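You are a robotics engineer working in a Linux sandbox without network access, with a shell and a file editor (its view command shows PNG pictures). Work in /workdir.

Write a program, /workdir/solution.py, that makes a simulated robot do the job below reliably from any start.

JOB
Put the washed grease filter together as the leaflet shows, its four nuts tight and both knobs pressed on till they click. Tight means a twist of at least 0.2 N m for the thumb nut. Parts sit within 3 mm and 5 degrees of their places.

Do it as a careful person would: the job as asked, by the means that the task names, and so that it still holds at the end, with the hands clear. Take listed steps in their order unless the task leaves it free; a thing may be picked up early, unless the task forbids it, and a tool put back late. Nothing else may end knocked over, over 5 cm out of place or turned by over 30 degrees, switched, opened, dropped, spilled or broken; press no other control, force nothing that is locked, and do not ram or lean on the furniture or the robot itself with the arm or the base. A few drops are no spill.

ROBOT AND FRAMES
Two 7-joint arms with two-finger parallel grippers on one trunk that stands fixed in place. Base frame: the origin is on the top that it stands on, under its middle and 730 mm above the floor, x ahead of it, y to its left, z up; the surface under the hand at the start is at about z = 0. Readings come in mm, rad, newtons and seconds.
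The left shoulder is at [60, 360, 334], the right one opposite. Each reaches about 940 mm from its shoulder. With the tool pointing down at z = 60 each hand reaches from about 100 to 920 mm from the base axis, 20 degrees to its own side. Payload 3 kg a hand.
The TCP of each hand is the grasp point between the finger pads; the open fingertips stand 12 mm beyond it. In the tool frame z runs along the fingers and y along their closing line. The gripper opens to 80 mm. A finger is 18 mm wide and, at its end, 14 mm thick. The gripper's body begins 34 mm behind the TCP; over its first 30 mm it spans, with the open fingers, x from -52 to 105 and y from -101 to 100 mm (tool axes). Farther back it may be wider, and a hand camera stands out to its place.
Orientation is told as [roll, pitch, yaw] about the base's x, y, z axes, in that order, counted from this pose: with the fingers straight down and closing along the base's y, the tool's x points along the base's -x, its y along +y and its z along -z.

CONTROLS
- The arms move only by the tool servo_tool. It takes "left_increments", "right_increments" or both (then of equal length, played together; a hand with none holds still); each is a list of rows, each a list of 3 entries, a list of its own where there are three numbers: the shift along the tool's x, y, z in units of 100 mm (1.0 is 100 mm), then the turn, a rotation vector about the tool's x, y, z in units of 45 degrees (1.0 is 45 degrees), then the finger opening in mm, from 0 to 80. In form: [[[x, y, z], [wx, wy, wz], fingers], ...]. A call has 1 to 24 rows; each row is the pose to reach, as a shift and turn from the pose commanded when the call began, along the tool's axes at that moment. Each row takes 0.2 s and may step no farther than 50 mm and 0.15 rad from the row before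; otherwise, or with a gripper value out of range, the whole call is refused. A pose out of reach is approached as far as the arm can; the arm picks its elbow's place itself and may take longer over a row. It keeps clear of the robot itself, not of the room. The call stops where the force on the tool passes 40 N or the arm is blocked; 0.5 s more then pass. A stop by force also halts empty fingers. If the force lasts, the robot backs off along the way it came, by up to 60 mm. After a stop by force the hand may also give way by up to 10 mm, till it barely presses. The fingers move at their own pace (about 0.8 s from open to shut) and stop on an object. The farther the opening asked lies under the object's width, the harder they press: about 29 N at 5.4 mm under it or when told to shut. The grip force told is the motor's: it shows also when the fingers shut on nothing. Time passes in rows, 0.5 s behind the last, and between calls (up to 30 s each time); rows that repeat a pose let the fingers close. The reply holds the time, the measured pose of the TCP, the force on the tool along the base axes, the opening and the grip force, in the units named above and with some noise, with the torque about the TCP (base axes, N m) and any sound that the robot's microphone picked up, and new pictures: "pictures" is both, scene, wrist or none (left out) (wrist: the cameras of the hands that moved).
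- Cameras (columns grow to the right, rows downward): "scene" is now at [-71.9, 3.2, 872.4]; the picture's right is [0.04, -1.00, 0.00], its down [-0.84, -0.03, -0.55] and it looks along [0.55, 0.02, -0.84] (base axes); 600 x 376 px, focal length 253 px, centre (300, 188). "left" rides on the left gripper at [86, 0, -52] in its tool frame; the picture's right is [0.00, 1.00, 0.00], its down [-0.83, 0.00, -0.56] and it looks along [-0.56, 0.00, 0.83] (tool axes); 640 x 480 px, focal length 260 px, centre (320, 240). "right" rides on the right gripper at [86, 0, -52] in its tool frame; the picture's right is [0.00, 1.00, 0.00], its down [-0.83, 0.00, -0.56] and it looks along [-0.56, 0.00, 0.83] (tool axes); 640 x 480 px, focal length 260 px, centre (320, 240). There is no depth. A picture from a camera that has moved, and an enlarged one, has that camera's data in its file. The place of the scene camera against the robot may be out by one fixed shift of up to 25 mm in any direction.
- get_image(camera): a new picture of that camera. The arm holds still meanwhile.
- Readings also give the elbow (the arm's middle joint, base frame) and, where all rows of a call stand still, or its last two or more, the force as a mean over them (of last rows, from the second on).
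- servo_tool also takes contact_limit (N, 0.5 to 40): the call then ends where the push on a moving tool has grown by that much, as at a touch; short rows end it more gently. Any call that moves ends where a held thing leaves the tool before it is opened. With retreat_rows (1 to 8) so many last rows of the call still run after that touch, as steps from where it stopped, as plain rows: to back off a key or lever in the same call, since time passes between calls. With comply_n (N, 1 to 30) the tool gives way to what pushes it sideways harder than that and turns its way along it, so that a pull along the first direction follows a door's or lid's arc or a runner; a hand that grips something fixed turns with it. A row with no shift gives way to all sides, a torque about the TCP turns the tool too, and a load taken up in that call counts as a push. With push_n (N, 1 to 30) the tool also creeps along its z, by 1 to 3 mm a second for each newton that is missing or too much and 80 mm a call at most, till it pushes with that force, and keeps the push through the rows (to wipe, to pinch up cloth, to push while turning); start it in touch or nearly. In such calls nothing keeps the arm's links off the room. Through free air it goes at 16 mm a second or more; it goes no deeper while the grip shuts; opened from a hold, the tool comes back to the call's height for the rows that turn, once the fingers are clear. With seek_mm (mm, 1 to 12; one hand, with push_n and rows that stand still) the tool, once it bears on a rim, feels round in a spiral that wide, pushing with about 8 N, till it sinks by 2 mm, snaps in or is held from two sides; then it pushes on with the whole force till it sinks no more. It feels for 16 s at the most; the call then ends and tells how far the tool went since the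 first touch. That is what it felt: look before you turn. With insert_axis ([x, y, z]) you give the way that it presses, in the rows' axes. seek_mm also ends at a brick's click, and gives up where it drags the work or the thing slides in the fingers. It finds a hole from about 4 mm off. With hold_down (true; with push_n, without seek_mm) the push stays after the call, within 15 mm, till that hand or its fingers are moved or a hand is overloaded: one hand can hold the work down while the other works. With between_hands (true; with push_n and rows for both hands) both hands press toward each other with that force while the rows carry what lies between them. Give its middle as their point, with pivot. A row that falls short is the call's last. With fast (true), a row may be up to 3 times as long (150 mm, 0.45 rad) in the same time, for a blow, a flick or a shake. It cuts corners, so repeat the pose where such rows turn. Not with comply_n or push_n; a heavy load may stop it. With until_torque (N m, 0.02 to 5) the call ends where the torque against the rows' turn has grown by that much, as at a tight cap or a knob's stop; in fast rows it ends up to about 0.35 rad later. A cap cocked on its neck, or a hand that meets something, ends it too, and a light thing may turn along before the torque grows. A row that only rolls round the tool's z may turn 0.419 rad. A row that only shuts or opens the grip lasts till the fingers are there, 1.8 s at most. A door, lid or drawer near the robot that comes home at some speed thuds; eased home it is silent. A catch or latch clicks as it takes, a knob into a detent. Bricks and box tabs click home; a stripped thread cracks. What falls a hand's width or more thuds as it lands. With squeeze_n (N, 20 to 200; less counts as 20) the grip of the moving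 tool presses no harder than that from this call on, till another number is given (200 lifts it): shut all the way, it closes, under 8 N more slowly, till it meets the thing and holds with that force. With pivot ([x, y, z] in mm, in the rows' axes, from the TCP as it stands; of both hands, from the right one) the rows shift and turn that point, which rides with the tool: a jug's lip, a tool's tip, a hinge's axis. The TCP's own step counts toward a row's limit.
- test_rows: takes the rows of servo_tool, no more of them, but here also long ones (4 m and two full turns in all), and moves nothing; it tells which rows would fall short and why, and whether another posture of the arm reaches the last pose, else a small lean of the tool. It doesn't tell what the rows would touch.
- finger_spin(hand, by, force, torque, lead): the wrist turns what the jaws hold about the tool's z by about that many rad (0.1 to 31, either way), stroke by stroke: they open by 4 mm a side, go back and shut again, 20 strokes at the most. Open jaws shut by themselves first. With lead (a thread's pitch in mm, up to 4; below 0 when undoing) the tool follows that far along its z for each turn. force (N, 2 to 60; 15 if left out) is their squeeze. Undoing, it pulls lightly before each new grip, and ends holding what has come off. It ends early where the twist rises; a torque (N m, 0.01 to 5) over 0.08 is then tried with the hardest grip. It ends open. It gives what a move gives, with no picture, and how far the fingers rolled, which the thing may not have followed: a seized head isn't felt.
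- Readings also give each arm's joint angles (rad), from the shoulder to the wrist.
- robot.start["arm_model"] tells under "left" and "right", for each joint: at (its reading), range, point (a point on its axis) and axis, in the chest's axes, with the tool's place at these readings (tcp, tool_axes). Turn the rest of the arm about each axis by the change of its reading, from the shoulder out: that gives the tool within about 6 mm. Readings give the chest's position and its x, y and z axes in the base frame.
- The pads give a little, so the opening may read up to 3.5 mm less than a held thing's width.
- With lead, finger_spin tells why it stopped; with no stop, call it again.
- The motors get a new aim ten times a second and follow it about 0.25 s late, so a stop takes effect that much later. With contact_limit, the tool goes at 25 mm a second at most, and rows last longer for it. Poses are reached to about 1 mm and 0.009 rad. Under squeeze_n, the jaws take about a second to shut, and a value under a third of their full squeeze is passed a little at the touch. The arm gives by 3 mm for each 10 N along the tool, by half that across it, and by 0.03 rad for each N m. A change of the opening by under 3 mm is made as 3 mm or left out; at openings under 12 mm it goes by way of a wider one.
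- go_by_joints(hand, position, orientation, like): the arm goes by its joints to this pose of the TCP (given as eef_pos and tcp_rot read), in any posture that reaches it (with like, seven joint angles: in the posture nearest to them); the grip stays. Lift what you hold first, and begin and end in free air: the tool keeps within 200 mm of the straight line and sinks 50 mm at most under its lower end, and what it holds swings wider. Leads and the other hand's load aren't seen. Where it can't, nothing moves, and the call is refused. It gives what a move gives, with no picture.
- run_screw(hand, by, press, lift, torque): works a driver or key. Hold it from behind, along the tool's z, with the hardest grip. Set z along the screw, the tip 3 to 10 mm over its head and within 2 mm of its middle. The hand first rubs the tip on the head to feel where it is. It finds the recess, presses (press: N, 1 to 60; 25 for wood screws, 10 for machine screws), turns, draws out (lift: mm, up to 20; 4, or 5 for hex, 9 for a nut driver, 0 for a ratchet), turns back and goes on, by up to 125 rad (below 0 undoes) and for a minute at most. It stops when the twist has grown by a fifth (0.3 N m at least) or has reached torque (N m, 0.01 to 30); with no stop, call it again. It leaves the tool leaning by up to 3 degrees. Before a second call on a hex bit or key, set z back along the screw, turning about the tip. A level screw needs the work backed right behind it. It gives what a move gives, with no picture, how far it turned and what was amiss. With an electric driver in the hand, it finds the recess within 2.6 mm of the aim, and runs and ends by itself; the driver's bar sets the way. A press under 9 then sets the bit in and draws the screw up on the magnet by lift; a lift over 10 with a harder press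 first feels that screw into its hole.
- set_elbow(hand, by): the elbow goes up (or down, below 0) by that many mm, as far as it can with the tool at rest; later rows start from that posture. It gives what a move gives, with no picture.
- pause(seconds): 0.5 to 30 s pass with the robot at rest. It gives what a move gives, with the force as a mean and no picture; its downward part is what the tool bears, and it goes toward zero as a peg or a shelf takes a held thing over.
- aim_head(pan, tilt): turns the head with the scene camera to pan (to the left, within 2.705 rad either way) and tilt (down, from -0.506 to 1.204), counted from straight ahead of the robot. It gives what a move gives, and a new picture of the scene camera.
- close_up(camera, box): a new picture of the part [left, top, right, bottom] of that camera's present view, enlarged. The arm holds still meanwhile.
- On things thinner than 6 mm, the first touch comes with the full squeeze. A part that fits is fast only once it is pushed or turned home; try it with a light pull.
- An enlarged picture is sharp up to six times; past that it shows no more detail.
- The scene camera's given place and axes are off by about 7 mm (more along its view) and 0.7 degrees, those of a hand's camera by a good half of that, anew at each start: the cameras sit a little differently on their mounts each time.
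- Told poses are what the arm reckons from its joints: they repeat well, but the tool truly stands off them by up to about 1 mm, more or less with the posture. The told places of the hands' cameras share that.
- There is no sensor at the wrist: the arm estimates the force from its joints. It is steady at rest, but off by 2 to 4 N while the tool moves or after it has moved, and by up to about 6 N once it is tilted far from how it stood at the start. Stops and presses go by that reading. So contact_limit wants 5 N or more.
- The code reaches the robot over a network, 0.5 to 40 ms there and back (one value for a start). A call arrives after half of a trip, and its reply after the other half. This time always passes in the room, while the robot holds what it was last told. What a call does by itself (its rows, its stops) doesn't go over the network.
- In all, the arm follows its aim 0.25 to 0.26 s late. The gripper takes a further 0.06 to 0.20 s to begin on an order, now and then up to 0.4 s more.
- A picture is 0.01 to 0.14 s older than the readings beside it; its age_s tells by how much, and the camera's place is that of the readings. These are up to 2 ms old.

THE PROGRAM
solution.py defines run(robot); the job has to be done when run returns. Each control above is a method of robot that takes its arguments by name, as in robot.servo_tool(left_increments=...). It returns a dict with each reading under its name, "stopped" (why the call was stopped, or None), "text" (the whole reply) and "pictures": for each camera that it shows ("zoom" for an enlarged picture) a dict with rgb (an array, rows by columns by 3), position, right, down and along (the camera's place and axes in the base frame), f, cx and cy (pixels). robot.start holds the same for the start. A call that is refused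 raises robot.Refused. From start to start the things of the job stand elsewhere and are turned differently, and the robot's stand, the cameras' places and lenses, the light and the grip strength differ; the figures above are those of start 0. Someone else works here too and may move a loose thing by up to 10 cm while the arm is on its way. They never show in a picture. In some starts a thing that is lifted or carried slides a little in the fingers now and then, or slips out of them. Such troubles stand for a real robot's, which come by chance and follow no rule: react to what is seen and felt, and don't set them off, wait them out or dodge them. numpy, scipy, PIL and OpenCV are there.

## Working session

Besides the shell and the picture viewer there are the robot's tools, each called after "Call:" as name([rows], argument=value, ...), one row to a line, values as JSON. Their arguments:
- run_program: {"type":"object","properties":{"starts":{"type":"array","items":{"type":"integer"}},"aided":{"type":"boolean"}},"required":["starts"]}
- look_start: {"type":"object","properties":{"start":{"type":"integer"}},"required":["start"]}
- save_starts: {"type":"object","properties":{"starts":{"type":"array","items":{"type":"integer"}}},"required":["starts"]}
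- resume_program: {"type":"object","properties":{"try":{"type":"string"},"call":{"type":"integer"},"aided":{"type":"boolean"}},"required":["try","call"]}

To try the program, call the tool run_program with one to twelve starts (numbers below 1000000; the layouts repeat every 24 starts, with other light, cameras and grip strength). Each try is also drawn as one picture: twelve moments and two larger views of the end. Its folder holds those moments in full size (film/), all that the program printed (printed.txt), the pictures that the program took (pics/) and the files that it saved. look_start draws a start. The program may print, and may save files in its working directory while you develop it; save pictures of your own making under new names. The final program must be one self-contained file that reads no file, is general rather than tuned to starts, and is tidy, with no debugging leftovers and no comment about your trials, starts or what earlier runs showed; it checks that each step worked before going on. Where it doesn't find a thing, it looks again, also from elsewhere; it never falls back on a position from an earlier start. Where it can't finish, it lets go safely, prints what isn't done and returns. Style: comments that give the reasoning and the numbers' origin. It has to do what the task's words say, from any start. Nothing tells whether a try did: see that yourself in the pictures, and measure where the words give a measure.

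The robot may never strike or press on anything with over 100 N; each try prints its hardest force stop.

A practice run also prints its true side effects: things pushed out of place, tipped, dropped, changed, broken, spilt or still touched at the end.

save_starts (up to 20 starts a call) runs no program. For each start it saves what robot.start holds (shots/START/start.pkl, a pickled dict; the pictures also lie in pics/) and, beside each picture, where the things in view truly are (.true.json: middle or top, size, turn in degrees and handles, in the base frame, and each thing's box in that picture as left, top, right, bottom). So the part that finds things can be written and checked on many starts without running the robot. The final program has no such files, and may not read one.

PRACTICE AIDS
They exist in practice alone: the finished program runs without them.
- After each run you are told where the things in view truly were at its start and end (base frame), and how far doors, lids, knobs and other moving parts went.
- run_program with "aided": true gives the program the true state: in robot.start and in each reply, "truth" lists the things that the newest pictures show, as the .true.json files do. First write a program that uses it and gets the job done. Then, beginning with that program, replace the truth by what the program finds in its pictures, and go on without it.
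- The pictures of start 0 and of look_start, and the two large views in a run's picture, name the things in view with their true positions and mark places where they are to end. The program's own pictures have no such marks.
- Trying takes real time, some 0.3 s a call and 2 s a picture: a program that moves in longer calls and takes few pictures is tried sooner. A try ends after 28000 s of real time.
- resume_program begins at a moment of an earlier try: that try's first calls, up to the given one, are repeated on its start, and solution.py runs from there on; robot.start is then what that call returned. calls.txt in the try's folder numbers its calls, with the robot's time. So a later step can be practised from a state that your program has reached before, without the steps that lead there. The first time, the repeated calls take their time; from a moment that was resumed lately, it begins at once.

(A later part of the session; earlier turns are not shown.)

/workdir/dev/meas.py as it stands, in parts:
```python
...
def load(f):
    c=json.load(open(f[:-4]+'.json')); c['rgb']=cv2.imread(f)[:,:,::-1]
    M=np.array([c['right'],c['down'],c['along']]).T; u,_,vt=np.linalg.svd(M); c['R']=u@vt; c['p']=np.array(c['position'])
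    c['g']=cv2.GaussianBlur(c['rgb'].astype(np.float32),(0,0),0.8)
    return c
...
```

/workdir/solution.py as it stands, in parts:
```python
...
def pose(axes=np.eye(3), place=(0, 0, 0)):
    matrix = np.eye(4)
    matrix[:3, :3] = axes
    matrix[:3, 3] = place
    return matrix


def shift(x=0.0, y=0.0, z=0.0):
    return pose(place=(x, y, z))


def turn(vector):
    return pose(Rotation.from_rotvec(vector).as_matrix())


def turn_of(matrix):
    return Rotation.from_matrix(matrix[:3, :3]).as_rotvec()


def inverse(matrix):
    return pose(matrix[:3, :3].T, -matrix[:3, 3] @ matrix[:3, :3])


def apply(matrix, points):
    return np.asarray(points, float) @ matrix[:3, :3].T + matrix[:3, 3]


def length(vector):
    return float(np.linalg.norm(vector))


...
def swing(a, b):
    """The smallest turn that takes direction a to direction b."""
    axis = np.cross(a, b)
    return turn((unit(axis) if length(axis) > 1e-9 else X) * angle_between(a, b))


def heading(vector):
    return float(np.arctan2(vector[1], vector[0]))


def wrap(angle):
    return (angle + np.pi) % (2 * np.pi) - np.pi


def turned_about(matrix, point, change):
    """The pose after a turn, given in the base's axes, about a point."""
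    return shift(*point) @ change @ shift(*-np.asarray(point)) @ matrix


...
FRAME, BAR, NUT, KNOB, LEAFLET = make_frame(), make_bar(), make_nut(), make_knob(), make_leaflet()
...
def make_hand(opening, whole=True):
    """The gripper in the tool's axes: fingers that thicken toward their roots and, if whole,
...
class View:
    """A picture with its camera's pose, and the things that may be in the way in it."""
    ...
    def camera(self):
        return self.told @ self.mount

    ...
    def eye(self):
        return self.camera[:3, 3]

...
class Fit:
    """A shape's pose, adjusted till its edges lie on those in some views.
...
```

View /workdir/v/a.png

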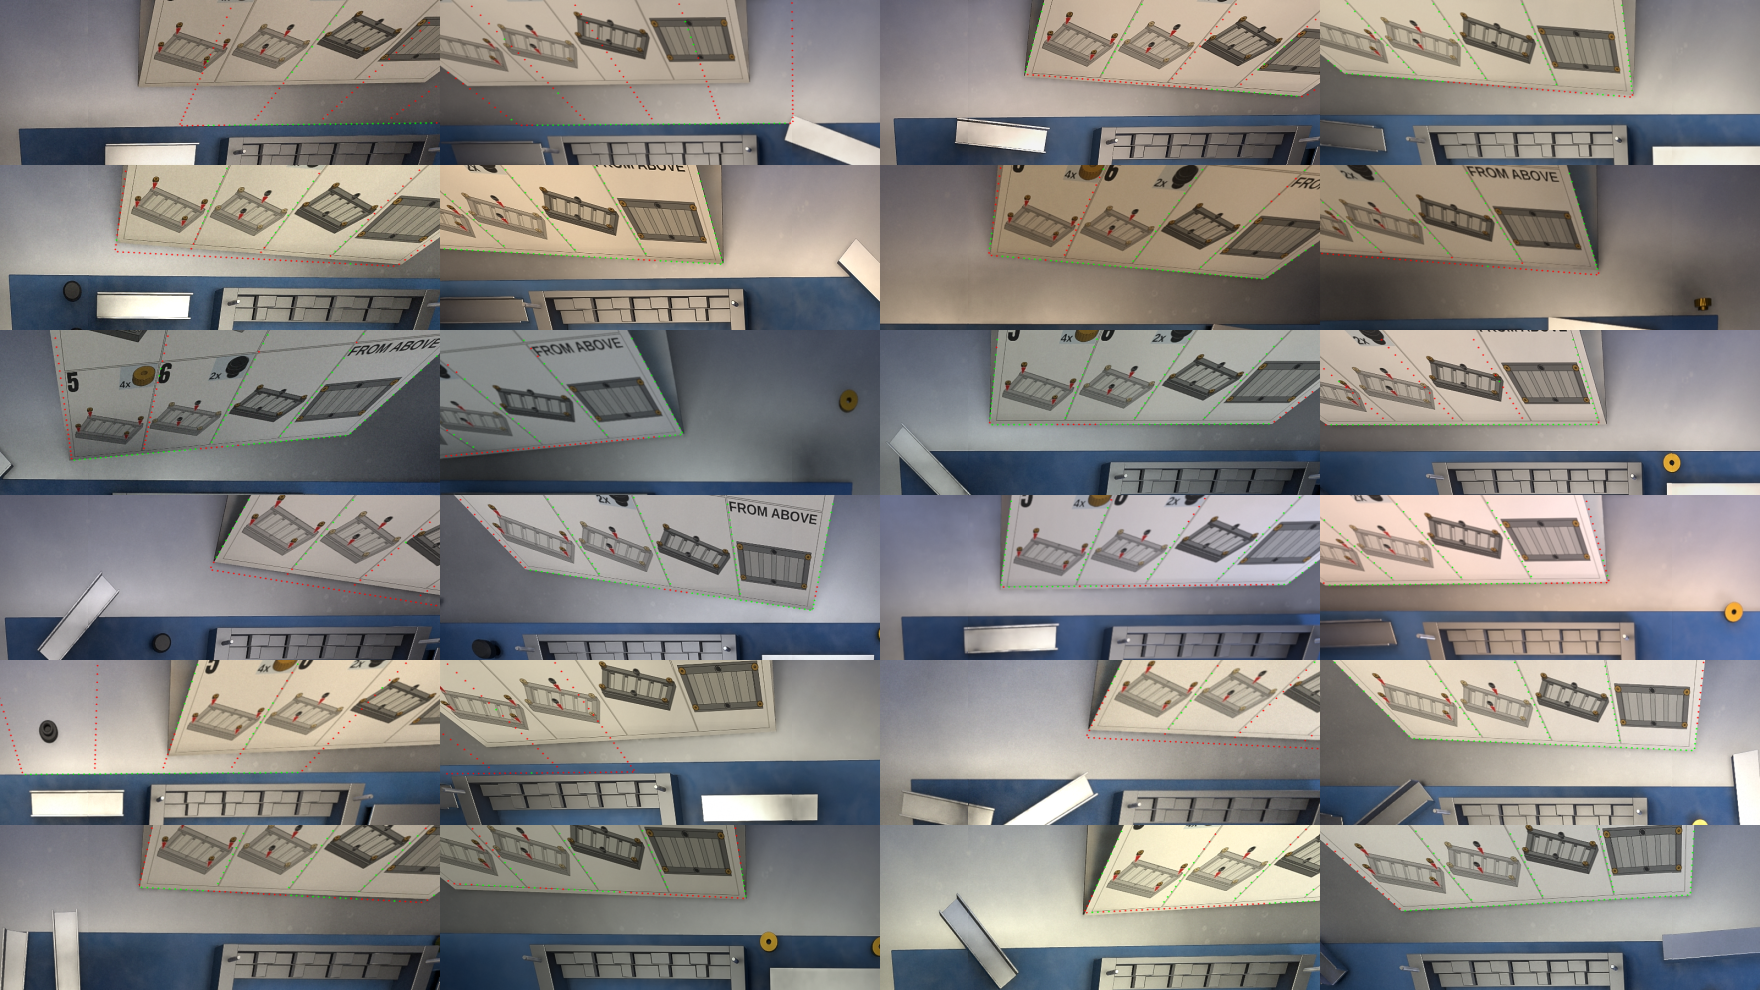

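```bash
cd /workdir; cat > src/50_arm.py <<'E'
# ----------------------------------------------------------------------------------- arms

DOWN = pose(np.diag([-1.0, 1.0, -1.0]))        # the tool at roll = pitch = yaw = 0
HAND_CAMERA = pose(np.array([[0, 1, 0], [-0.8269, 0, -0.5624], [-0.5624, 0, 0.8269]]).T,
                   (86, 0, -52))
HAND_FOCAL, HAND_PICTURE = 260.5, np.array([640.0, 480.0])


def tool_at(place, yaw=0.0, pitch=0.0):
    return shift(*place) @ turn(yaw * Z) @ turn(pitch * Y) @ DOWN


class Arm:
    """One arm with its gripper and camera. Both arms share `latest`, the newest reply."""

    def __init__(self, robot, side, latest):
        self.robot, self.side, self.latest = robot, side, latest
        self.sign = 1 if side == "left" else -1
        self.shoulder = np.array(robot.start["arm_model"][side]["point"][0]) + robot.start[
            "chest position"]
        self.opening = 80.0
        self.mount = np.eye(4)                 # the camera's true pose in its told one

    def read(self, name):
        return self.latest[f"{self.side}_{name}"]

    @property
    def tool(self):
        axes = Rotation.from_euler("xyz", self.read("tcp_rot")).as_matrix()
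        return pose(axes, self.read("eef_pos")) @ DOWN

    @property
    def gap(self):
        return self.read("finger_gap")

    def call(self, control, **arguments):
        reply = getattr(self.robot, control)(**arguments)
        self.latest.update(reply)
        return reply

    def lean_and_twist(self, tool):
        """A tool's orientation as a lean from straight down (a rotation vector) after a twist
        about the vertical. The twist counts from the middle of the last joint's range, which
        is 45 degrees off the line from the shoulder, and so runs from -2.86 to 2.86."""
        lean = swing(-Z, tool[:3, 2])
        yaw = heading((inverse(lean) @ tool @ DOWN)[:3, 0])
        return turn_of(lean), wrap(yaw - self.mid_yaw(tool[:3, 3]))

    def mid_yaw(self, place):
        return heading(place - self.shoulder) - self.sign * np.pi / 4

    def path(self, start, end, step=40.0, turn_step=0.12):
        """Poses on a straight line that turn the way round which the wrist allows."""
        (lean, twist), (last_lean, last_twist) = map(self.lean_and_twist, (start, end))
        spin = last_twist - twist + wrap(self.mid_yaw(end[:3, 3]) - self.mid_yaw(start[:3, 3]))
        count = int(max(length(end[:3, 3] - start[:3, 3]) / step,
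                        (abs(spin) + length(last_lean - lean)) / turn_step)) + 1
        yaw = twist + self.mid_yaw(start[:3, 3])
        return [shift(*(start[:3, 3] + part * (end[:3, 3] - start[:3, 3])))
                @ turn(lean + part * (last_lean - lean)) @ tool_at((0, 0, 0), yaw + part * spin)
                for part in np.arange(1, count + 1) / count]

    def rows(self, poses):
        steps = [inverse(self.tool) @ target for target in poses]
        return {f"{self.side}_increments": [
            [(step[:3, 3] / 100).tolist(), (turn_of(step) / (np.pi / 4)).tolist(), self.opening]
            for step in steps]}

    def move(self, target, step=40.0, **options):
        """Go straight to a pose. The reply's "stopped" tells of anything in the way."""
        for _ in range(6):
            poses = self.path(self.tool, target, step)
            reply = self.call("servo_tool", **self.rows(poses[:22]), **options)
            if reply["stopped"] or len(poses) <= 22:
                break
        return reply

    def error(self, target, lever=100.0):
        """How far the tool is from a pose, with its turn counted at a lever's end."""
        off = inverse(self.tool) @ target
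        return max(length(off[:3, 3]), lever * length(turn_of(off)))

    def grip(self, opening, **options):
        self.opening = float(opening)
        return self.call("servo_tool", **self.rows([self.tool] * 2), **options)

    def snap(self, box):
        return self.robot.close_up(camera=self.side, box=[float(edge) for edge in box]
                                   )["pictures"]["zoom"]

    def view(self, picture):
        return View(picture, self.mount, [(make_hand(self.gap, whole=False), self.tool)])

    def look(self, points, margin=12.0):
        """A view enlarged so that it just holds these points and a margin in mm."""
        local = apply(inverse(self.tool @ HAND_CAMERA @ self.mount), points)
        depth = np.maximum(local[:, 2:], 30)
        low, high = (np.clip(pick((local[:, :2] + side * margin) / depth, axis=0) * HAND_FOCAL
                             + HAND_PICTURE / 2, 0, HAND_PICTURE)
                     for side, pick in ((-1, np.min), (1, np.max)))
        half = HAND_PICTURE / 2 * max(((high - low) / HAND_PICTURE).max(), 1 / 6)
        middle = np.clip((low + high) / 2, half, HAND_PICTURE - half)
        return self.view(self.snap([*(middle - half), *(middle + half)]))

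    def look_wide(self):
        """The whole picture at twice its size, joined from four close-ups. Each has an
        exposure of its own, which is evened out along the seams."""
        pictures = [self.snap([x, y, x + 320, y + 240]) for y in (0, 240) for x in (0, 320)]
        a, b, c, d = (np.asarray(picture["rgb"], np.float32) for picture in pictures)

        def evened(tile, own_edge, other_edge):
            return tile * np.median((other_edge.mean(axis=2) + 1) / (own_edge.mean(axis=2) + 1))

        b, c = evened(b, b[:, :2], a[:, -2:]), evened(c, c[:2], a[-2:])
        d = evened(d, d[:2], b[-2:])
        return self.view(dict(pictures[0], rgb=np.vstack([np.hstack([a, b]), np.hstack([c, d])])))


E
cat > dev/exp1.py <<'E'
def run(robot):
    np.set_printoptions(precision=2,suppress=True,linewidth=160)
    latest=dict(robot.start); L=Arm(robot,'left',latest); R=Arm(robot,'right',latest)
    F=[t for t in robot.start['truth'] if t['name']=='filter frame'][0] if isinstance(robot.start['truth'],list) else None
    print(type(robot.start['truth']), str(robot.start['truth'])[:300])
    c=np.array(F['centre'],float); G=shift(c[0],c[1],8)@turn(np.pi/2*Z)
    L.move(tool_at((400,520,330)))
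    r=robot.test_rows(**R.rows([tool_at((266,-386,200)),tool_at((266,-386,14)),tool_at((200,-386,14)),tool_at((900,-386,14))])); print({k:v for k,v in r.items() if k in('text','stopped')},r.keys())
    r=robot.test_rows(**R.rows([tool_at((466,-386,200))])); print(r['text'])
    R.opening=0.
    for yaw in (-1.2,0.,1.5,3.):
        T=tool_at((c[0],c[1],215),yaw); R.move(T); print(yaw,R.read('joint angles'),R.error(T))
        v=R.look(apply(G,FRAME.points)); f=Fit(FRAME,G,[v],(6,5,4,3,2,1.5,1,1,.7,.5)); print(f.middle,turn_of(f.place@inverse(G))*1000,f.support)
    rng=np.random.default_rng(0)
    for k in range(6):
        T=tool_at((c[0]+rng.uniform(-80,80),c[1]+rng.uniform(-140,140),110),rng.uniform(-.5,2))
        for j in range(4):
            R.move(T); o=inverse(T)@R.tool; print(k,j,o[:3,3],turn_of(o)*1000)
        R.call('pause',seconds=1);o=inverse(T)@R.tool; print(k,'p',o[:3,3],turn_of(o)*1000)
        T=shift(z=-20)@T; R.move(T,contact_limit=8);o=inverse(T)@R.tool; print(k,'d',o[:3,3],turn_of(o)*1000,R.read('wrist_force'))
E
cat src/*.py dev/exp1.py > solution.py
```

```text
(no output)
```

Call:
run_program(starts=[8], aided=true)

```text
start 8: the program ran to its end; ended at 67 s after 48 calls; force stops 0; side effects: none; picture: runs/009_start8/film.png
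truly, at the start (base frame, mm): filter frame middle [435.0, -87.0, 37.0], turned 90.0 degrees; short baffle middle [628.0, -345.0, 16.0], turned -180.0 degrees; short baffle middle [577.0, -516.0, 16.0], turned -171.0 degrees; short baffle middle [531.0, -359.0, 16.0], turned -177.0 degrees; short baffle middle [430.0, -345.0, 16.0], turned -180.0 degrees; short baffle middle [364.0, -346.0, 16.0], turned -180.0 degrees; long baffle middle [594.0, 185.0, 16.0], turned -180.0 degrees; long baffle middle [524.0, 185.0, 16.0], turned -180.0 degrees; long baffle middle [454.0, 185.0, 16.0], turned -180.0 degrees; long baffle middle [384.0, 184.0, 16.0], turned -180.0 degrees; clamp bar middle [630.0, -87.0, 18.0], turned 90.0 degrees; clamp bar middle [574.0, -87.0, 18.0], turned 90.0 degrees; lifting knob middle [388.0, -488.0, 20.0], turned -37.0 degrees; lifting knob middle [266.0, -386.0, 12.0], turned 167.0 degrees; thumb nut middle [677.0, 199.0, 12.0], turned -5.0 degrees; thumb nut middle [514.0, 388.0, 13.0], turned -175.0 degrees
truly, at the end (base frame, mm): filter frame middle [435.0, -87.0, 37.0], turned 90.0 degrees; short baffle middle [628.0, -345.0, 16.0], turned -180.0 degrees; short baffle middle [577.0, -516.0, 16.0], turned -171.0 degrees; short baffle middle [531.0, -359.0, 16.0], turned -177.0 degrees; short baffle middle [430.0, -345.0, 16.0], turned -180.0 degrees; short baffle middle [364.0, -346.0, 16.0], turned -180.0 degrees; long baffle middle [594.0, 185.0, 16.0], turned -180.0 degrees; long baffle middle [524.0, 185.0, 16.0], turned -180.0 degrees; long baffle middle [454.0, 185.0, 16.0], turned -180.0 degrees; long baffle middle [384.0, 184.0, 16.0], turned -180.0 degrees; clamp bar middle [630.0, -87.0, 18.0], turned 90.0 degrees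; clamp bar middle [574.0, -87.0, 18.0], turned 90.0 degrees; lifting knob middle [388.0, -488.0, 20.0], turned -37.0 degrees; lifting knob middle [266.0, -386.0, 12.0], turned 167.0 degrees; thumb nut middle [677.0, 199.0, 12.0], turned -5.0 degrees; thumb nut middle [514.0, 388.0, 13.0], turned -175.0 degrees
ed': None, 'text': "right hand would fall short: row 1, 2, 3, 4 (row 1: the arm would meet the robot's body; short by 54.0 mm and 0.0 rad; no clear posture reaches the last pose from here)"} dict_keys(['stopped', 'text', 'right hand would fall short', 'truth', 'pictures'])
every row is in reach
-1.2 [0.126, -0.082, 0.508, 2.489, 0.059, 0.724, 1.789] 0.640312423743266
[435.91 -89.84  38.46] [2.65 9.93 1.7 ] 0.6703502530731263
0.0 [0.19, -0.079, 0.442, 2.487, 0.049, 0.728, 0.583] 1.0394225897099034
[437.63 -87.78  39.06] [-2.7   5.87  5.75] 0.6621955014651545
1.5 [0.264, -0.077, 0.365, 2.491, 0.051, 0.721, -0.902] 0.9639493607027718
[435.42 -84.75  39.38] [-1.65 -1.89  2.69] 0.6623541716451472
3.0 [0.335, -0.073, 0.295, 2.487, 0.031, 0.728, -2.395] 0.28284271247461784
[432.26 -86.97  39.14] [ 0.99 -5.87  2.07] 0.6136400484865915
0 0 [-0.08 -0.23  0.4 ] [-2.   -0.01  6.43]
0 1 [-0.13 -0.1   0.2 ] [-2.   -0.    1.43]
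0 2 [-0.23 -0.06 -0.8 ] [-2.    0.01 -6.57]
0 3 [0.13 0.01 0.4 ] [ 7.   -2.    0.44]
0 p [-0.   -0.04  0.3 ] [ 7.   -1.99  1.44]
0 d [ 0.15  0.33 -0.1 ] [-2.    2.    2.44] [1.2, -0.3, 1.8]
1 0 [-0.24  0.71  0.2 ] [ 2.01  5.   -4.12]
1 1 [ 0.31 -0.4   0.3 ] [ 3.   -4.   -2.11]
1 2 [ 0.19 -0.32  0.3 ] [ 3.   -4.   -2.11]
1 3 [ 0.06  0.26 -0.7 ] [-7.    0.97  8.89]
1 p [ 0.04  0.36 -0.7 ] [-7.01  1.98  6.9 ]
1 d [-0.31  0.08  0.5 ] [ 0.01  5.   -2.11] [1.4, -0.1, 2.6]
2 0 [ 0.28  0.24 -0.1 ] [-7.   -2.    0.06]
2 1 [-0.57 -0.75  0.  ] [ 7.   -2.   -0.93]
2 2 [0.23 0.94 0.3 ] [ 0.01  4.   -2.94]
2 3 [ 0.3  -0.05 -0.9 ] [-4.99 -4.02  6.05]
2 p [ 0.31 -0.19 -0.9 ] [-4.99 -3.02  7.05]
2 d [0.14 0.22 0.7 ] [ 5.    2.   -1.94] [1.1, -0.2, 1.4]
3 0 [-0.55 -0.2  -0.8 ] [-0.01  3.    5.85]
3 1 [-0.24 -0.26  0.6 ] [-4.01 -3.99 -4.16]
3 2 [-0.21  0.86 -0.6 ] [ 0.01  3.   -4.15]
3 3 [ 0.43 -0.5   0.8 ] [-0.01  3.    3.85]
3 p [ 0.38 -0.59  0.8 ] [-0.01  3.    3.85]
3 d [ 0.01  0.63 -0.4 ] [-1.99 -4.    2.84] [0.4, -0.6, 2.6]
4 0 [-0.2 -1.2 -0.6] [-1.99  2.01 -5.86]
4 1 [0.58 0.25 0.1 ] [-2.    3.   -1.86]
4 2 [-0.27  0.57  0.1 ] [6.99 2.03 8.13]
4 3 [-0.49 -0.72  0.3 ] [-4.   -5.   -1.87]
4 p [-0.46 -0.62  0.2 ] [-4.   -5.   -0.87]
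4 d [ 0.87  0.18 -0.1 ] [-4.    2.   -0.86] [2.3, -1.7, 0.3]
5 0 [ 0.61  0.41 -0.1 ] [ 5.   -4.   -0.34]
5 1 [-0.12 -0.42 -0.2 ] [-3.    0.01 -3.35]
5 2 [0.48 0.11 0.8 ] [-3.99  2.01 -5.34]
5 3 [-0.53  0.47 -0.6 ] [ 4.01 -4.99  5.66]
5 p [-0.54  0.61 -0.5 ] [ 4.01 -4.99  5.66]
5 d [-0.    0.01  0.1 ] [1.98 9.   3.64] [1.6, 0.5, 2.0]
```

```bash
cd /workdir; cat > dev/exp2.py <<'E'
def run(robot):
    np.set_printoptions(precision=1,suppress=True,linewidth=160)
    latest=dict(robot.start); L=Arm(robot,'left',latest); R=Arm(robot,'right',latest)
    cmd=[R.tool]
    def go(T,n=1,hold=0,**kw):
        rows=[]
        d=inverse(cmd[0])@T
        for k in list(range(1,n+1))+[n]*hold: rows.append([(d[:3,3]*k/n/100).tolist(),(turn_of(d)*k/n/(np.pi/4)).tolist(),80])
        R.call('servo_tool',right_increments=rows,**kw); cmd[0]=T
        o=inverse(T)@R.tool; return f"{o[:3,3]} {turn_of(o)*1000} {(np.array(R.read('joint angles'))*1000).astype(int)}"
    T=tool_at((450,-150,160),0.3); print('a',go(T,10))
    for k in range(2): print('same',go(T))
    for k in range(6): T=shift(x=.2)@T; print('x+.2',go(T))
    for k in range(4): T=shift(x=-.2)@T; print('x-.2',go(T))
    for k in range(5): T=T@turn(.002*Z); print('rz',go(T))
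    for k in range(6): T=shift(z=-3)@T; print('z-3',go(T))
    for k in range(3): T=shift(z=-3)@T; print('z-3 slow',go(T,6,4))
    for k in range(3): T=shift(z=-3)@T; print('z-3 cl',go(T,1,contact_limit=8))
E
cat src/*.py dev/exp2.py > solution.py
```

```text
(no output)
```

Call:
run_program(starts=[8], aided=true)

```text
start 8: the program ran to its end; ended at 29 s after 30 calls; force stops 0; side effects: none; picture: runs/010_start8/film.png
truly, at the start (base frame, mm): filter frame middle [435.0, -87.0, 37.0], turned 90.0 degrees; short baffle middle [628.0, -345.0, 16.0], turned -180.0 degrees; short baffle middle [577.0, -516.0, 16.0], turned -171.0 degrees; short baffle middle [531.0, -359.0, 16.0], turned -177.0 degrees; short baffle middle [430.0, -345.0, 16.0], turned -180.0 degrees; short baffle middle [364.0, -346.0, 16.0], turned -180.0 degrees; long baffle middle [594.0, 185.0, 16.0], turned -180.0 degrees; long baffle middle [524.0, 185.0, 16.0], turned -180.0 degrees; long baffle middle [454.0, 185.0, 16.0], turned -180.0 degrees; long baffle middle [384.0, 184.0, 16.0], turned -180.0 degrees; clamp bar middle [630.0, -87.0, 18.0], turned 90.0 degrees; clamp bar middle [574.0, -87.0, 18.0], turned 90.0 degrees; lifting knob middle [388.0, -488.0, 20.0], turned -37.0 degrees; lifting knob middle [266.0, -386.0, 12.0], turned 167.0 degrees; thumb nut middle [677.0, 199.0, 12.0], turned -5.0 degrees; thumb nut middle [514.0, 388.0, 13.0], turned -175.0 degrees
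truly, at the end (base frame, mm): filter frame middle [435.0, -87.0, 37.0], turned 90.0 degrees; short baffle middle [628.0, -345.0, 16.0], turned -180.0 degrees; short baffle middle [577.0, -516.0, 16.0], turned -171.0 degrees; short baffle middle [531.0, -359.0, 16.0], turned -177.0 degrees; short baffle middle [430.0, -345.0, 16.0], turned -180.0 degrees; short baffle middle [364.0, -346.0, 16.0], turned -180.0 degrees; long baffle middle [594.0, 185.0, 16.0], turned -180.0 degrees; long baffle middle [524.0, 185.0, 16.0], turned -180.0 degrees; long baffle middle [454.0, 185.0, 16.0], turned -180.0 degrees; long baffle middle [384.0, 184.0, 16.0], turned -180.0 degrees; clamp bar middle [630.0, -87.0, 18.0], turned 90.0 degrees; clamp bar middle [574.0, -87.0, 18.0], turned 90.0 degrees; lifting knob middle [388.0, -488.0, 20.0], turned -37.0 degrees; lifting knob middle [266.0, -386.0, 12.0], turned 167.0 degrees; thumb nut middle [677.0, 199.0, 12.0], turned -5.0 degrees; thumb nut middle [514.0, 388.0, 13.0], turned -175.0 degrees
a [-0.1  0.3 -0.2] [2. 3. 3.] [ 197    2  297 2583   -3  560  201]
same [-0.1  0.3  0. ] [-0.  3.  3.] [ 197    2  297 2585    0  559  197]
same [-0.1  0.3  0. ] [-0.  3.  3.] [ 197    2  297 2585    0  559  197]
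x+.2 [0.1 0.3 0. ] [-0.  3.  3.] [ 197    2  297 2585    0  559  197]
x+.2 [0.3 0.4 0. ] [-0.  3.  3.] [ 197    2  297 2585    0  559  197]
x+.2 [0.5 0.5 0. ] [-0.  3.  3.] [ 197    2  297 2585    0  559  197]
x+.2 [-0.4  0.2  0.4] [-0.  3.  3.] [ 197    3  297 2581   -2  560  197]
x+.2 [-0.1  0.3  0.4] [-0.  3.  3.] [ 197    3  297 2581   -2  559  197]
x+.2 [0.1 0.3 0.4] [-0.  3.  3.] [ 197    3  297 2581   -2  559  197]
x-.2 [-0.1  0.3  0.4] [-0.  3.  3.] [ 197    3  297 2581   -2  559  197]
x-.2 [-0.3  0.2  0.4] [-0.  3.  3.] [ 197    3  297 2581   -2  559  197]
x-.2 [-0.5  0.2  0.4] [-0.  3.  3.] [ 197    3  297 2581   -2  559  197]
x-.2 [0.2 0.4 0.2] [-0.  3.  3.] [ 197    2  297 2585    0  559  197]
rz [0.1 0.3 0.2] [-0.  3.  1.] [ 197    2  297 2585    0  559  197]
rz [0.2 0.4 0.2] [ 0.  3. -1.] [ 197    2  297 2585    0  559  197]
rz [0.2 0.4 0.2] [ 0.  3. -3.] [ 197    2  297 2585    0  559  197]
rz [0.1 0.3 0.2] [ 0.  3. -5.] [ 197    2  297 2585    0  559  197]
rz [0.1 0.3 0.2] [-0.  4.  2.] [ 197    2  297 2585    0  559  206]
z-3 [0.4 0.2 0.3] [-0.  4.  2.] [ 197   10  297 2585   -5  550  209]
z-3 [ 0.2  0.2 -0.2] [-0.  4.  2.] [ 197   17  297 2585   -9  543  213]
z-3 [ 0.2  0.3 -0.1] [-0.  4.  2.] [ 197   26  295 2587  -14  534  216]
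z-3 [0.2 0.2 0.4] [-0.  4.  2.] [ 197   37  295 2587  -21  524  222]
z-3 [0.1 0.6 0.3] [-0.  4.  2.] [ 197   45  293 2587  -26  517  225]
z-3 [-0.3  0.5 -0.2] [-0.  4.  2.] [ 197   52  293 2587  -30  508  229]
z-3 slow [-0.1  0.4  0.2] [-0.  4.  2.] [ 197   61  291 2587  -37  499  232]
z-3 slow [-0.3  0.5  0.4] [-0.  4.  2.] [ 197   72  290 2587  -42  490  237]
z-3 slow [-0.   0.4 -0.6] [-0.  4.  2.] [ 197   77  290 2587  -45  483  239]
z-3 cl [-0.5  0.5  0. ] [-0.  4.  2.] [ 199   87  288 2587  -54  475  244]
z-3 cl [-0.3  0.5 -0.1] [-0.  4.  2.] [ 199   96  286 2587  -59  466  250]
z-3 cl [-0.4  0.6 -0.5] [-0.  4.  2.] [ 199  105  284 2587  -65  459  253]
```

```bash
cd /workdir; cat > dev/exp2.py <<'E'
def run(robot):
    latest=dict(robot.start); L=Arm(robot,'left',latest); R=Arm(robot,'right',latest)
    cmd=[R.tool]; log=[]
    def go(T,n=1,hold=0,**kw):
        rows=[]
        d=inverse(cmd[0])@T
        for k in list(range(1,n+1))+[n]*hold: rows.append([(d[:3,3]*k/n/100).tolist(),(turn_of(d)*k/n/(np.pi/4)).tolist(),80])
        R.call('servo_tool',right_increments=rows,**kw); cmd[0]=T
        log.append(np.r_[T[:3,3],turn_of(T@inverse(T0)),R.tool[:3,3],turn_of(R.tool@inverse(T0))])
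    T=T0=tool_at((450,-150,160),0.6); go(T,10)
    for a in range(3):
        for k in range(24): T=shift(*(np.eye(3)[a]*(.25 if k<16 else -.25)))@T; go(T)
    for a in range(3):
        for k in range(16): T=turned_about(T,T[:3,3],turn(np.eye(3)[a]*(.002 if k<11 else -.002))); go(T)
    for k in range(16): T=shift(z=-5)@T; go(T)
    np.save('log.npy',log)
E
cat src/*.py dev/exp2.py > solution.py
```

```text
(no output)
```

Call:
run_program(starts=[8], aided=true)

```text
start 8: the program ran to its end; ended at 101 s after 137 calls; force stops 0; side effects: none; picture: runs/011_start8/film.png
truly, at the start (base frame, mm): filter frame middle [435.0, -87.0, 37.0], turned 90.0 degrees; short baffle middle [628.0, -345.0, 16.0], turned -180.0 degrees; short baffle middle [577.0, -516.0, 16.0], turned -171.0 degrees; short baffle middle [531.0, -359.0, 16.0], turned -177.0 degrees; short baffle middle [430.0, -345.0, 16.0], turned -180.0 degrees; short baffle middle [364.0, -346.0, 16.0], turned -180.0 degrees; long baffle middle [594.0, 185.0, 16.0], turned -180.0 degrees; long baffle middle [524.0, 185.0, 16.0], turned -180.0 degrees; long baffle middle [454.0, 185.0, 16.0], turned -180.0 degrees; long baffle middle [384.0, 184.0, 16.0], turned -180.0 degrees; clamp bar middle [630.0, -87.0, 18.0], turned 90.0 degrees; clamp bar middle [574.0, -87.0, 18.0], turned 90.0 degrees; lifting knob middle [388.0, -488.0, 20.0], turned -37.0 degrees; lifting knob middle [266.0, -386.0, 12.0], turned 167.0 degrees; thumb nut middle [677.0, 199.0, 12.0], turned -5.0 degrees; thumb nut middle [514.0, 388.0, 13.0], turned -175.0 degrees
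truly, at the end (base frame, mm): filter frame middle [435.0, -87.0, 37.0], turned 90.0 degrees; short baffle middle [628.0, -345.0, 16.0], turned -180.0 degrees; short baffle middle [577.0, -516.0, 16.0], turned -171.0 degrees; short baffle middle [531.0, -359.0, 16.0], turned -177.0 degrees; short baffle middle [430.0, -345.0, 16.0], turned -180.0 degrees; short baffle middle [364.0, -346.0, 16.0], turned -180.0 degrees; long baffle middle [594.0, 185.0, 16.0], turned -180.0 degrees; long baffle middle [524.0, 185.0, 16.0], turned -180.0 degrees; long baffle middle [454.0, 185.0, 16.0], turned -180.0 degrees; long baffle middle [384.0, 184.0, 16.0], turned -180.0 degrees; clamp bar middle [630.0, -87.0, 18.0], turned 90.0 degrees; clamp bar middle [574.0, -87.0, 18.0], turned 90.0 degrees; lifting knob middle [388.0, -488.0, 20.0], turned -37.0 degrees; lifting knob middle [266.0, -386.0, 12.0], turned 167.0 degrees; thumb nut middle [677.0, 199.0, 12.0], turned -5.0 degrees; thumb nut middle [514.0, 388.0, 13.0], turned -175.0 degrees
```

```bash
cd /workdir; python3 - <<'E'
import numpy as np,glob
np.set_printoptions(precision=1,suppress=True,linewidth=200)
l=np.load(glob.glob('runs/011*/**/log.npy',recursive=True)[0]); m=l[:,6:]-np.r_[450,-150,160,0,0,0]; c=l[:,:6]-np.r_[450,-150,160,0,0,0]
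m[:,3:]*=1000;c[:,3:]*=1000
for a in range(3):
    s=slice(1+24*a,25+24*a); print('cmd',c[s,a]); print(m[s,:3].T)
for a in range(3):
    s=slice(73+16*a,89+16*a); print('cmd',c[s,3+a]); print(m[s,3:].T)
print((m-c)[-17:].T)
E
```

```text
cmd [0.2 0.5 0.8 1.  1.2 1.5 1.8 2.  2.2 2.5 2.8 3.  3.2 3.5 3.8 4.  3.8 3.5 3.2 3.  2.8 2.5 2.2 2. ]
[[0.2 0.2 0.2 0.2 1.4 1.3 1.4 1.4 2.3 2.2 2.3 2.3 2.3 3.2 3.2 3.2 3.2 3.2 3.2 2.3 2.3 2.3 2.3 2.3]
 [0.4 0.5 0.4 0.5 0.3 0.3 0.3 0.3 0.2 0.3 0.3 0.3 0.3 0.2 0.3 0.3 0.3 0.3 0.3 0.2 0.1 0.1 0.2 0.2]
 [0.3 0.3 0.3 0.3 0.1 0.1 0.1 0.1 0.4 0.4 0.4 0.4 0.4 0.2 0.2 0.2 0.2 0.2 0.2 0.  0.  0.  0.  0. ]]
cmd [0.2 0.5 0.8 1.  1.2 1.5 1.8 2.  2.2 2.5 2.8 3.  3.2 3.5 3.8 4.  3.8 3.5 3.2 3.  2.8 2.5 2.2 2. ]
[[ 2.3  1.8  1.8  1.8  1.9  1.9  1.9  1.9  1.9  1.9  1.9  1.9  1.3  1.4  1.4  1.4  1.4  1.4  1.4  1.3  1.4  1.3  1.5  1.5]
 [ 0.1  0.7  0.6  1.8  1.8  1.8  1.8  1.8  2.8  2.8  2.8  2.8  3.4  3.3  3.3  4.3  4.3  3.3  3.3  3.3  3.3  3.3  2.3  2.3]
 [ 0.   0.  -0.1  0.   0.   0.   0.   0.  -0.2 -0.3 -0.2 -0.2  0.  -0.1 -0.1 -0.2 -0.2 -0.1 -0.1 -0.1 -0.1 -0.1  0.   0. ]]
cmd [0.2 0.5 0.8 1.  1.2 1.5 1.8 2.  2.2 2.5 2.8 3.  3.2 3.5 3.8 4.  3.8 3.5 3.2 3.  2.8 2.5 2.2 2. ]
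[[1.5 1.5 1.5 1.5 1.5 1.5 1.3 1.4 1.4 1.4 1.4 1.5 1.5 1.5 1.5 1.5 1.5 1.5 1.5 1.5 1.5 1.3 1.3 1.3]
 [2.3 2.3 2.2 2.2 2.2 2.2 2.3 2.4 2.3 2.4 2.4 2.4 2.5 2.5 2.5 2.5 2.5 2.5 2.5 2.5 2.5 2.5 2.5 2.5]
 [0.  0.  0.9 0.9 0.9 0.9 1.7 1.7 1.7 1.7 1.7 2.7 2.6 2.6 2.7 2.7 2.7 2.7 2.7 2.7 2.7 1.7 1.7 1.7]]
cmd [ 2.  4.  6.  8. 10. 12. 14. 16. 18. 20. 22. 20. 18. 16. 14. 12.]
[[ 0.8  0.8  0.8 10.2  8.6  8.6  8.6 17.2 17.2 17.2 17.2 17.2 17.2 17.2 17.2 17.2]
 [ 4.2  4.2  4.2  4.5  3.4  3.4  3.4  3.2  3.2  3.2  3.2  3.2  3.2  3.2  3.2  3.2]
 [-3.  -3.  -3.  -5.  -3.  -3.  -3.  -2.9 -2.9 -2.9 -2.9 -2.9 -2.9 -2.9 -2.9 -2.9]]
cmd [ 2.  4.  6.  8. 10. 12. 14. 16. 18. 20. 22. 20. 18. 16. 14. 12.]
[[ 8.6  8.6  8.6  8.6  7.6  8.7  8.7  8.7  8.7 10.6 10.6 10.6 10.6 10.6  9.6  9.6]
 [ 3.4  3.4  3.4  3.4 13.7 12.  12.  12.  12.  21.7 21.7 21.7 21.7 21.7 12.6 12.6]
 [-5.  -3.  -3.  -3.  -3.  -3.  -3.  -3.  -3.  -3.1 -3.1 -3.1 -3.1 -3.1 -3.  -3. ]]
cmd [ 1.9  3.9  5.9  7.9  9.9 11.9 13.9 15.9 17.9 19.9 21.9 19.9 17.9 15.9 13.9 11.9]
[[10.3 10.3 10.3 10.3 10.3 10.3 10.3 10.3 10.3 10.3  9.4  9.4  9.4 10.3 10.3 10.3]
 [13.2 13.2 13.2 13.2 13.2 13.2 13.2 13.2 13.2 13.2 12.7 12.7 12.7 13.2 13.2 13.2]
 [ 5.   5.   5.   5.   5.  14.  14.  14.  14.  14.  23.  23.  23.  15.  15.  15. ]]
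[[-0.6 -0.5 -0.6 -0.3 -0.7 -0.6 -0.6 -0.4 -0.3 -0.5 -0.4 -0.5 -0.3 -0.3 -0.5 -0.2 -0.3]
 [ 0.4  0.5  0.2  0.4  0.2  0.2  0.3  0.3  0.1  0.2  0.3  0.2  0.4  0.5  0.3  0.3  0.5]
 [-0.6 -0.1 -0.7 -0.3 -1.  -0.4 -0.8 -0.2 -0.5 -0.1 -0.4 -0.9 -0.1 -0.7 -0.1 -0.8 -0.8]
 [-1.6 -1.6 -1.6 -3.3 -2.8 -2.2 -2.8 -3.3 -1.6 -2.2 -3.9 -2.8 -1.6 -2.8 -3.3 -1.6 -3.3]
 [ 1.2  1.2  1.2  0.   2.8  2.   2.8  0.   1.2  2.   0.8  2.8  1.2  2.8  0.   1.2  0. ]
 [ 3.   3.   3.   3.   2.   2.   2.   2.   1.   2.   2.   2.   2.   2.   2.   2.   2. ]]
```

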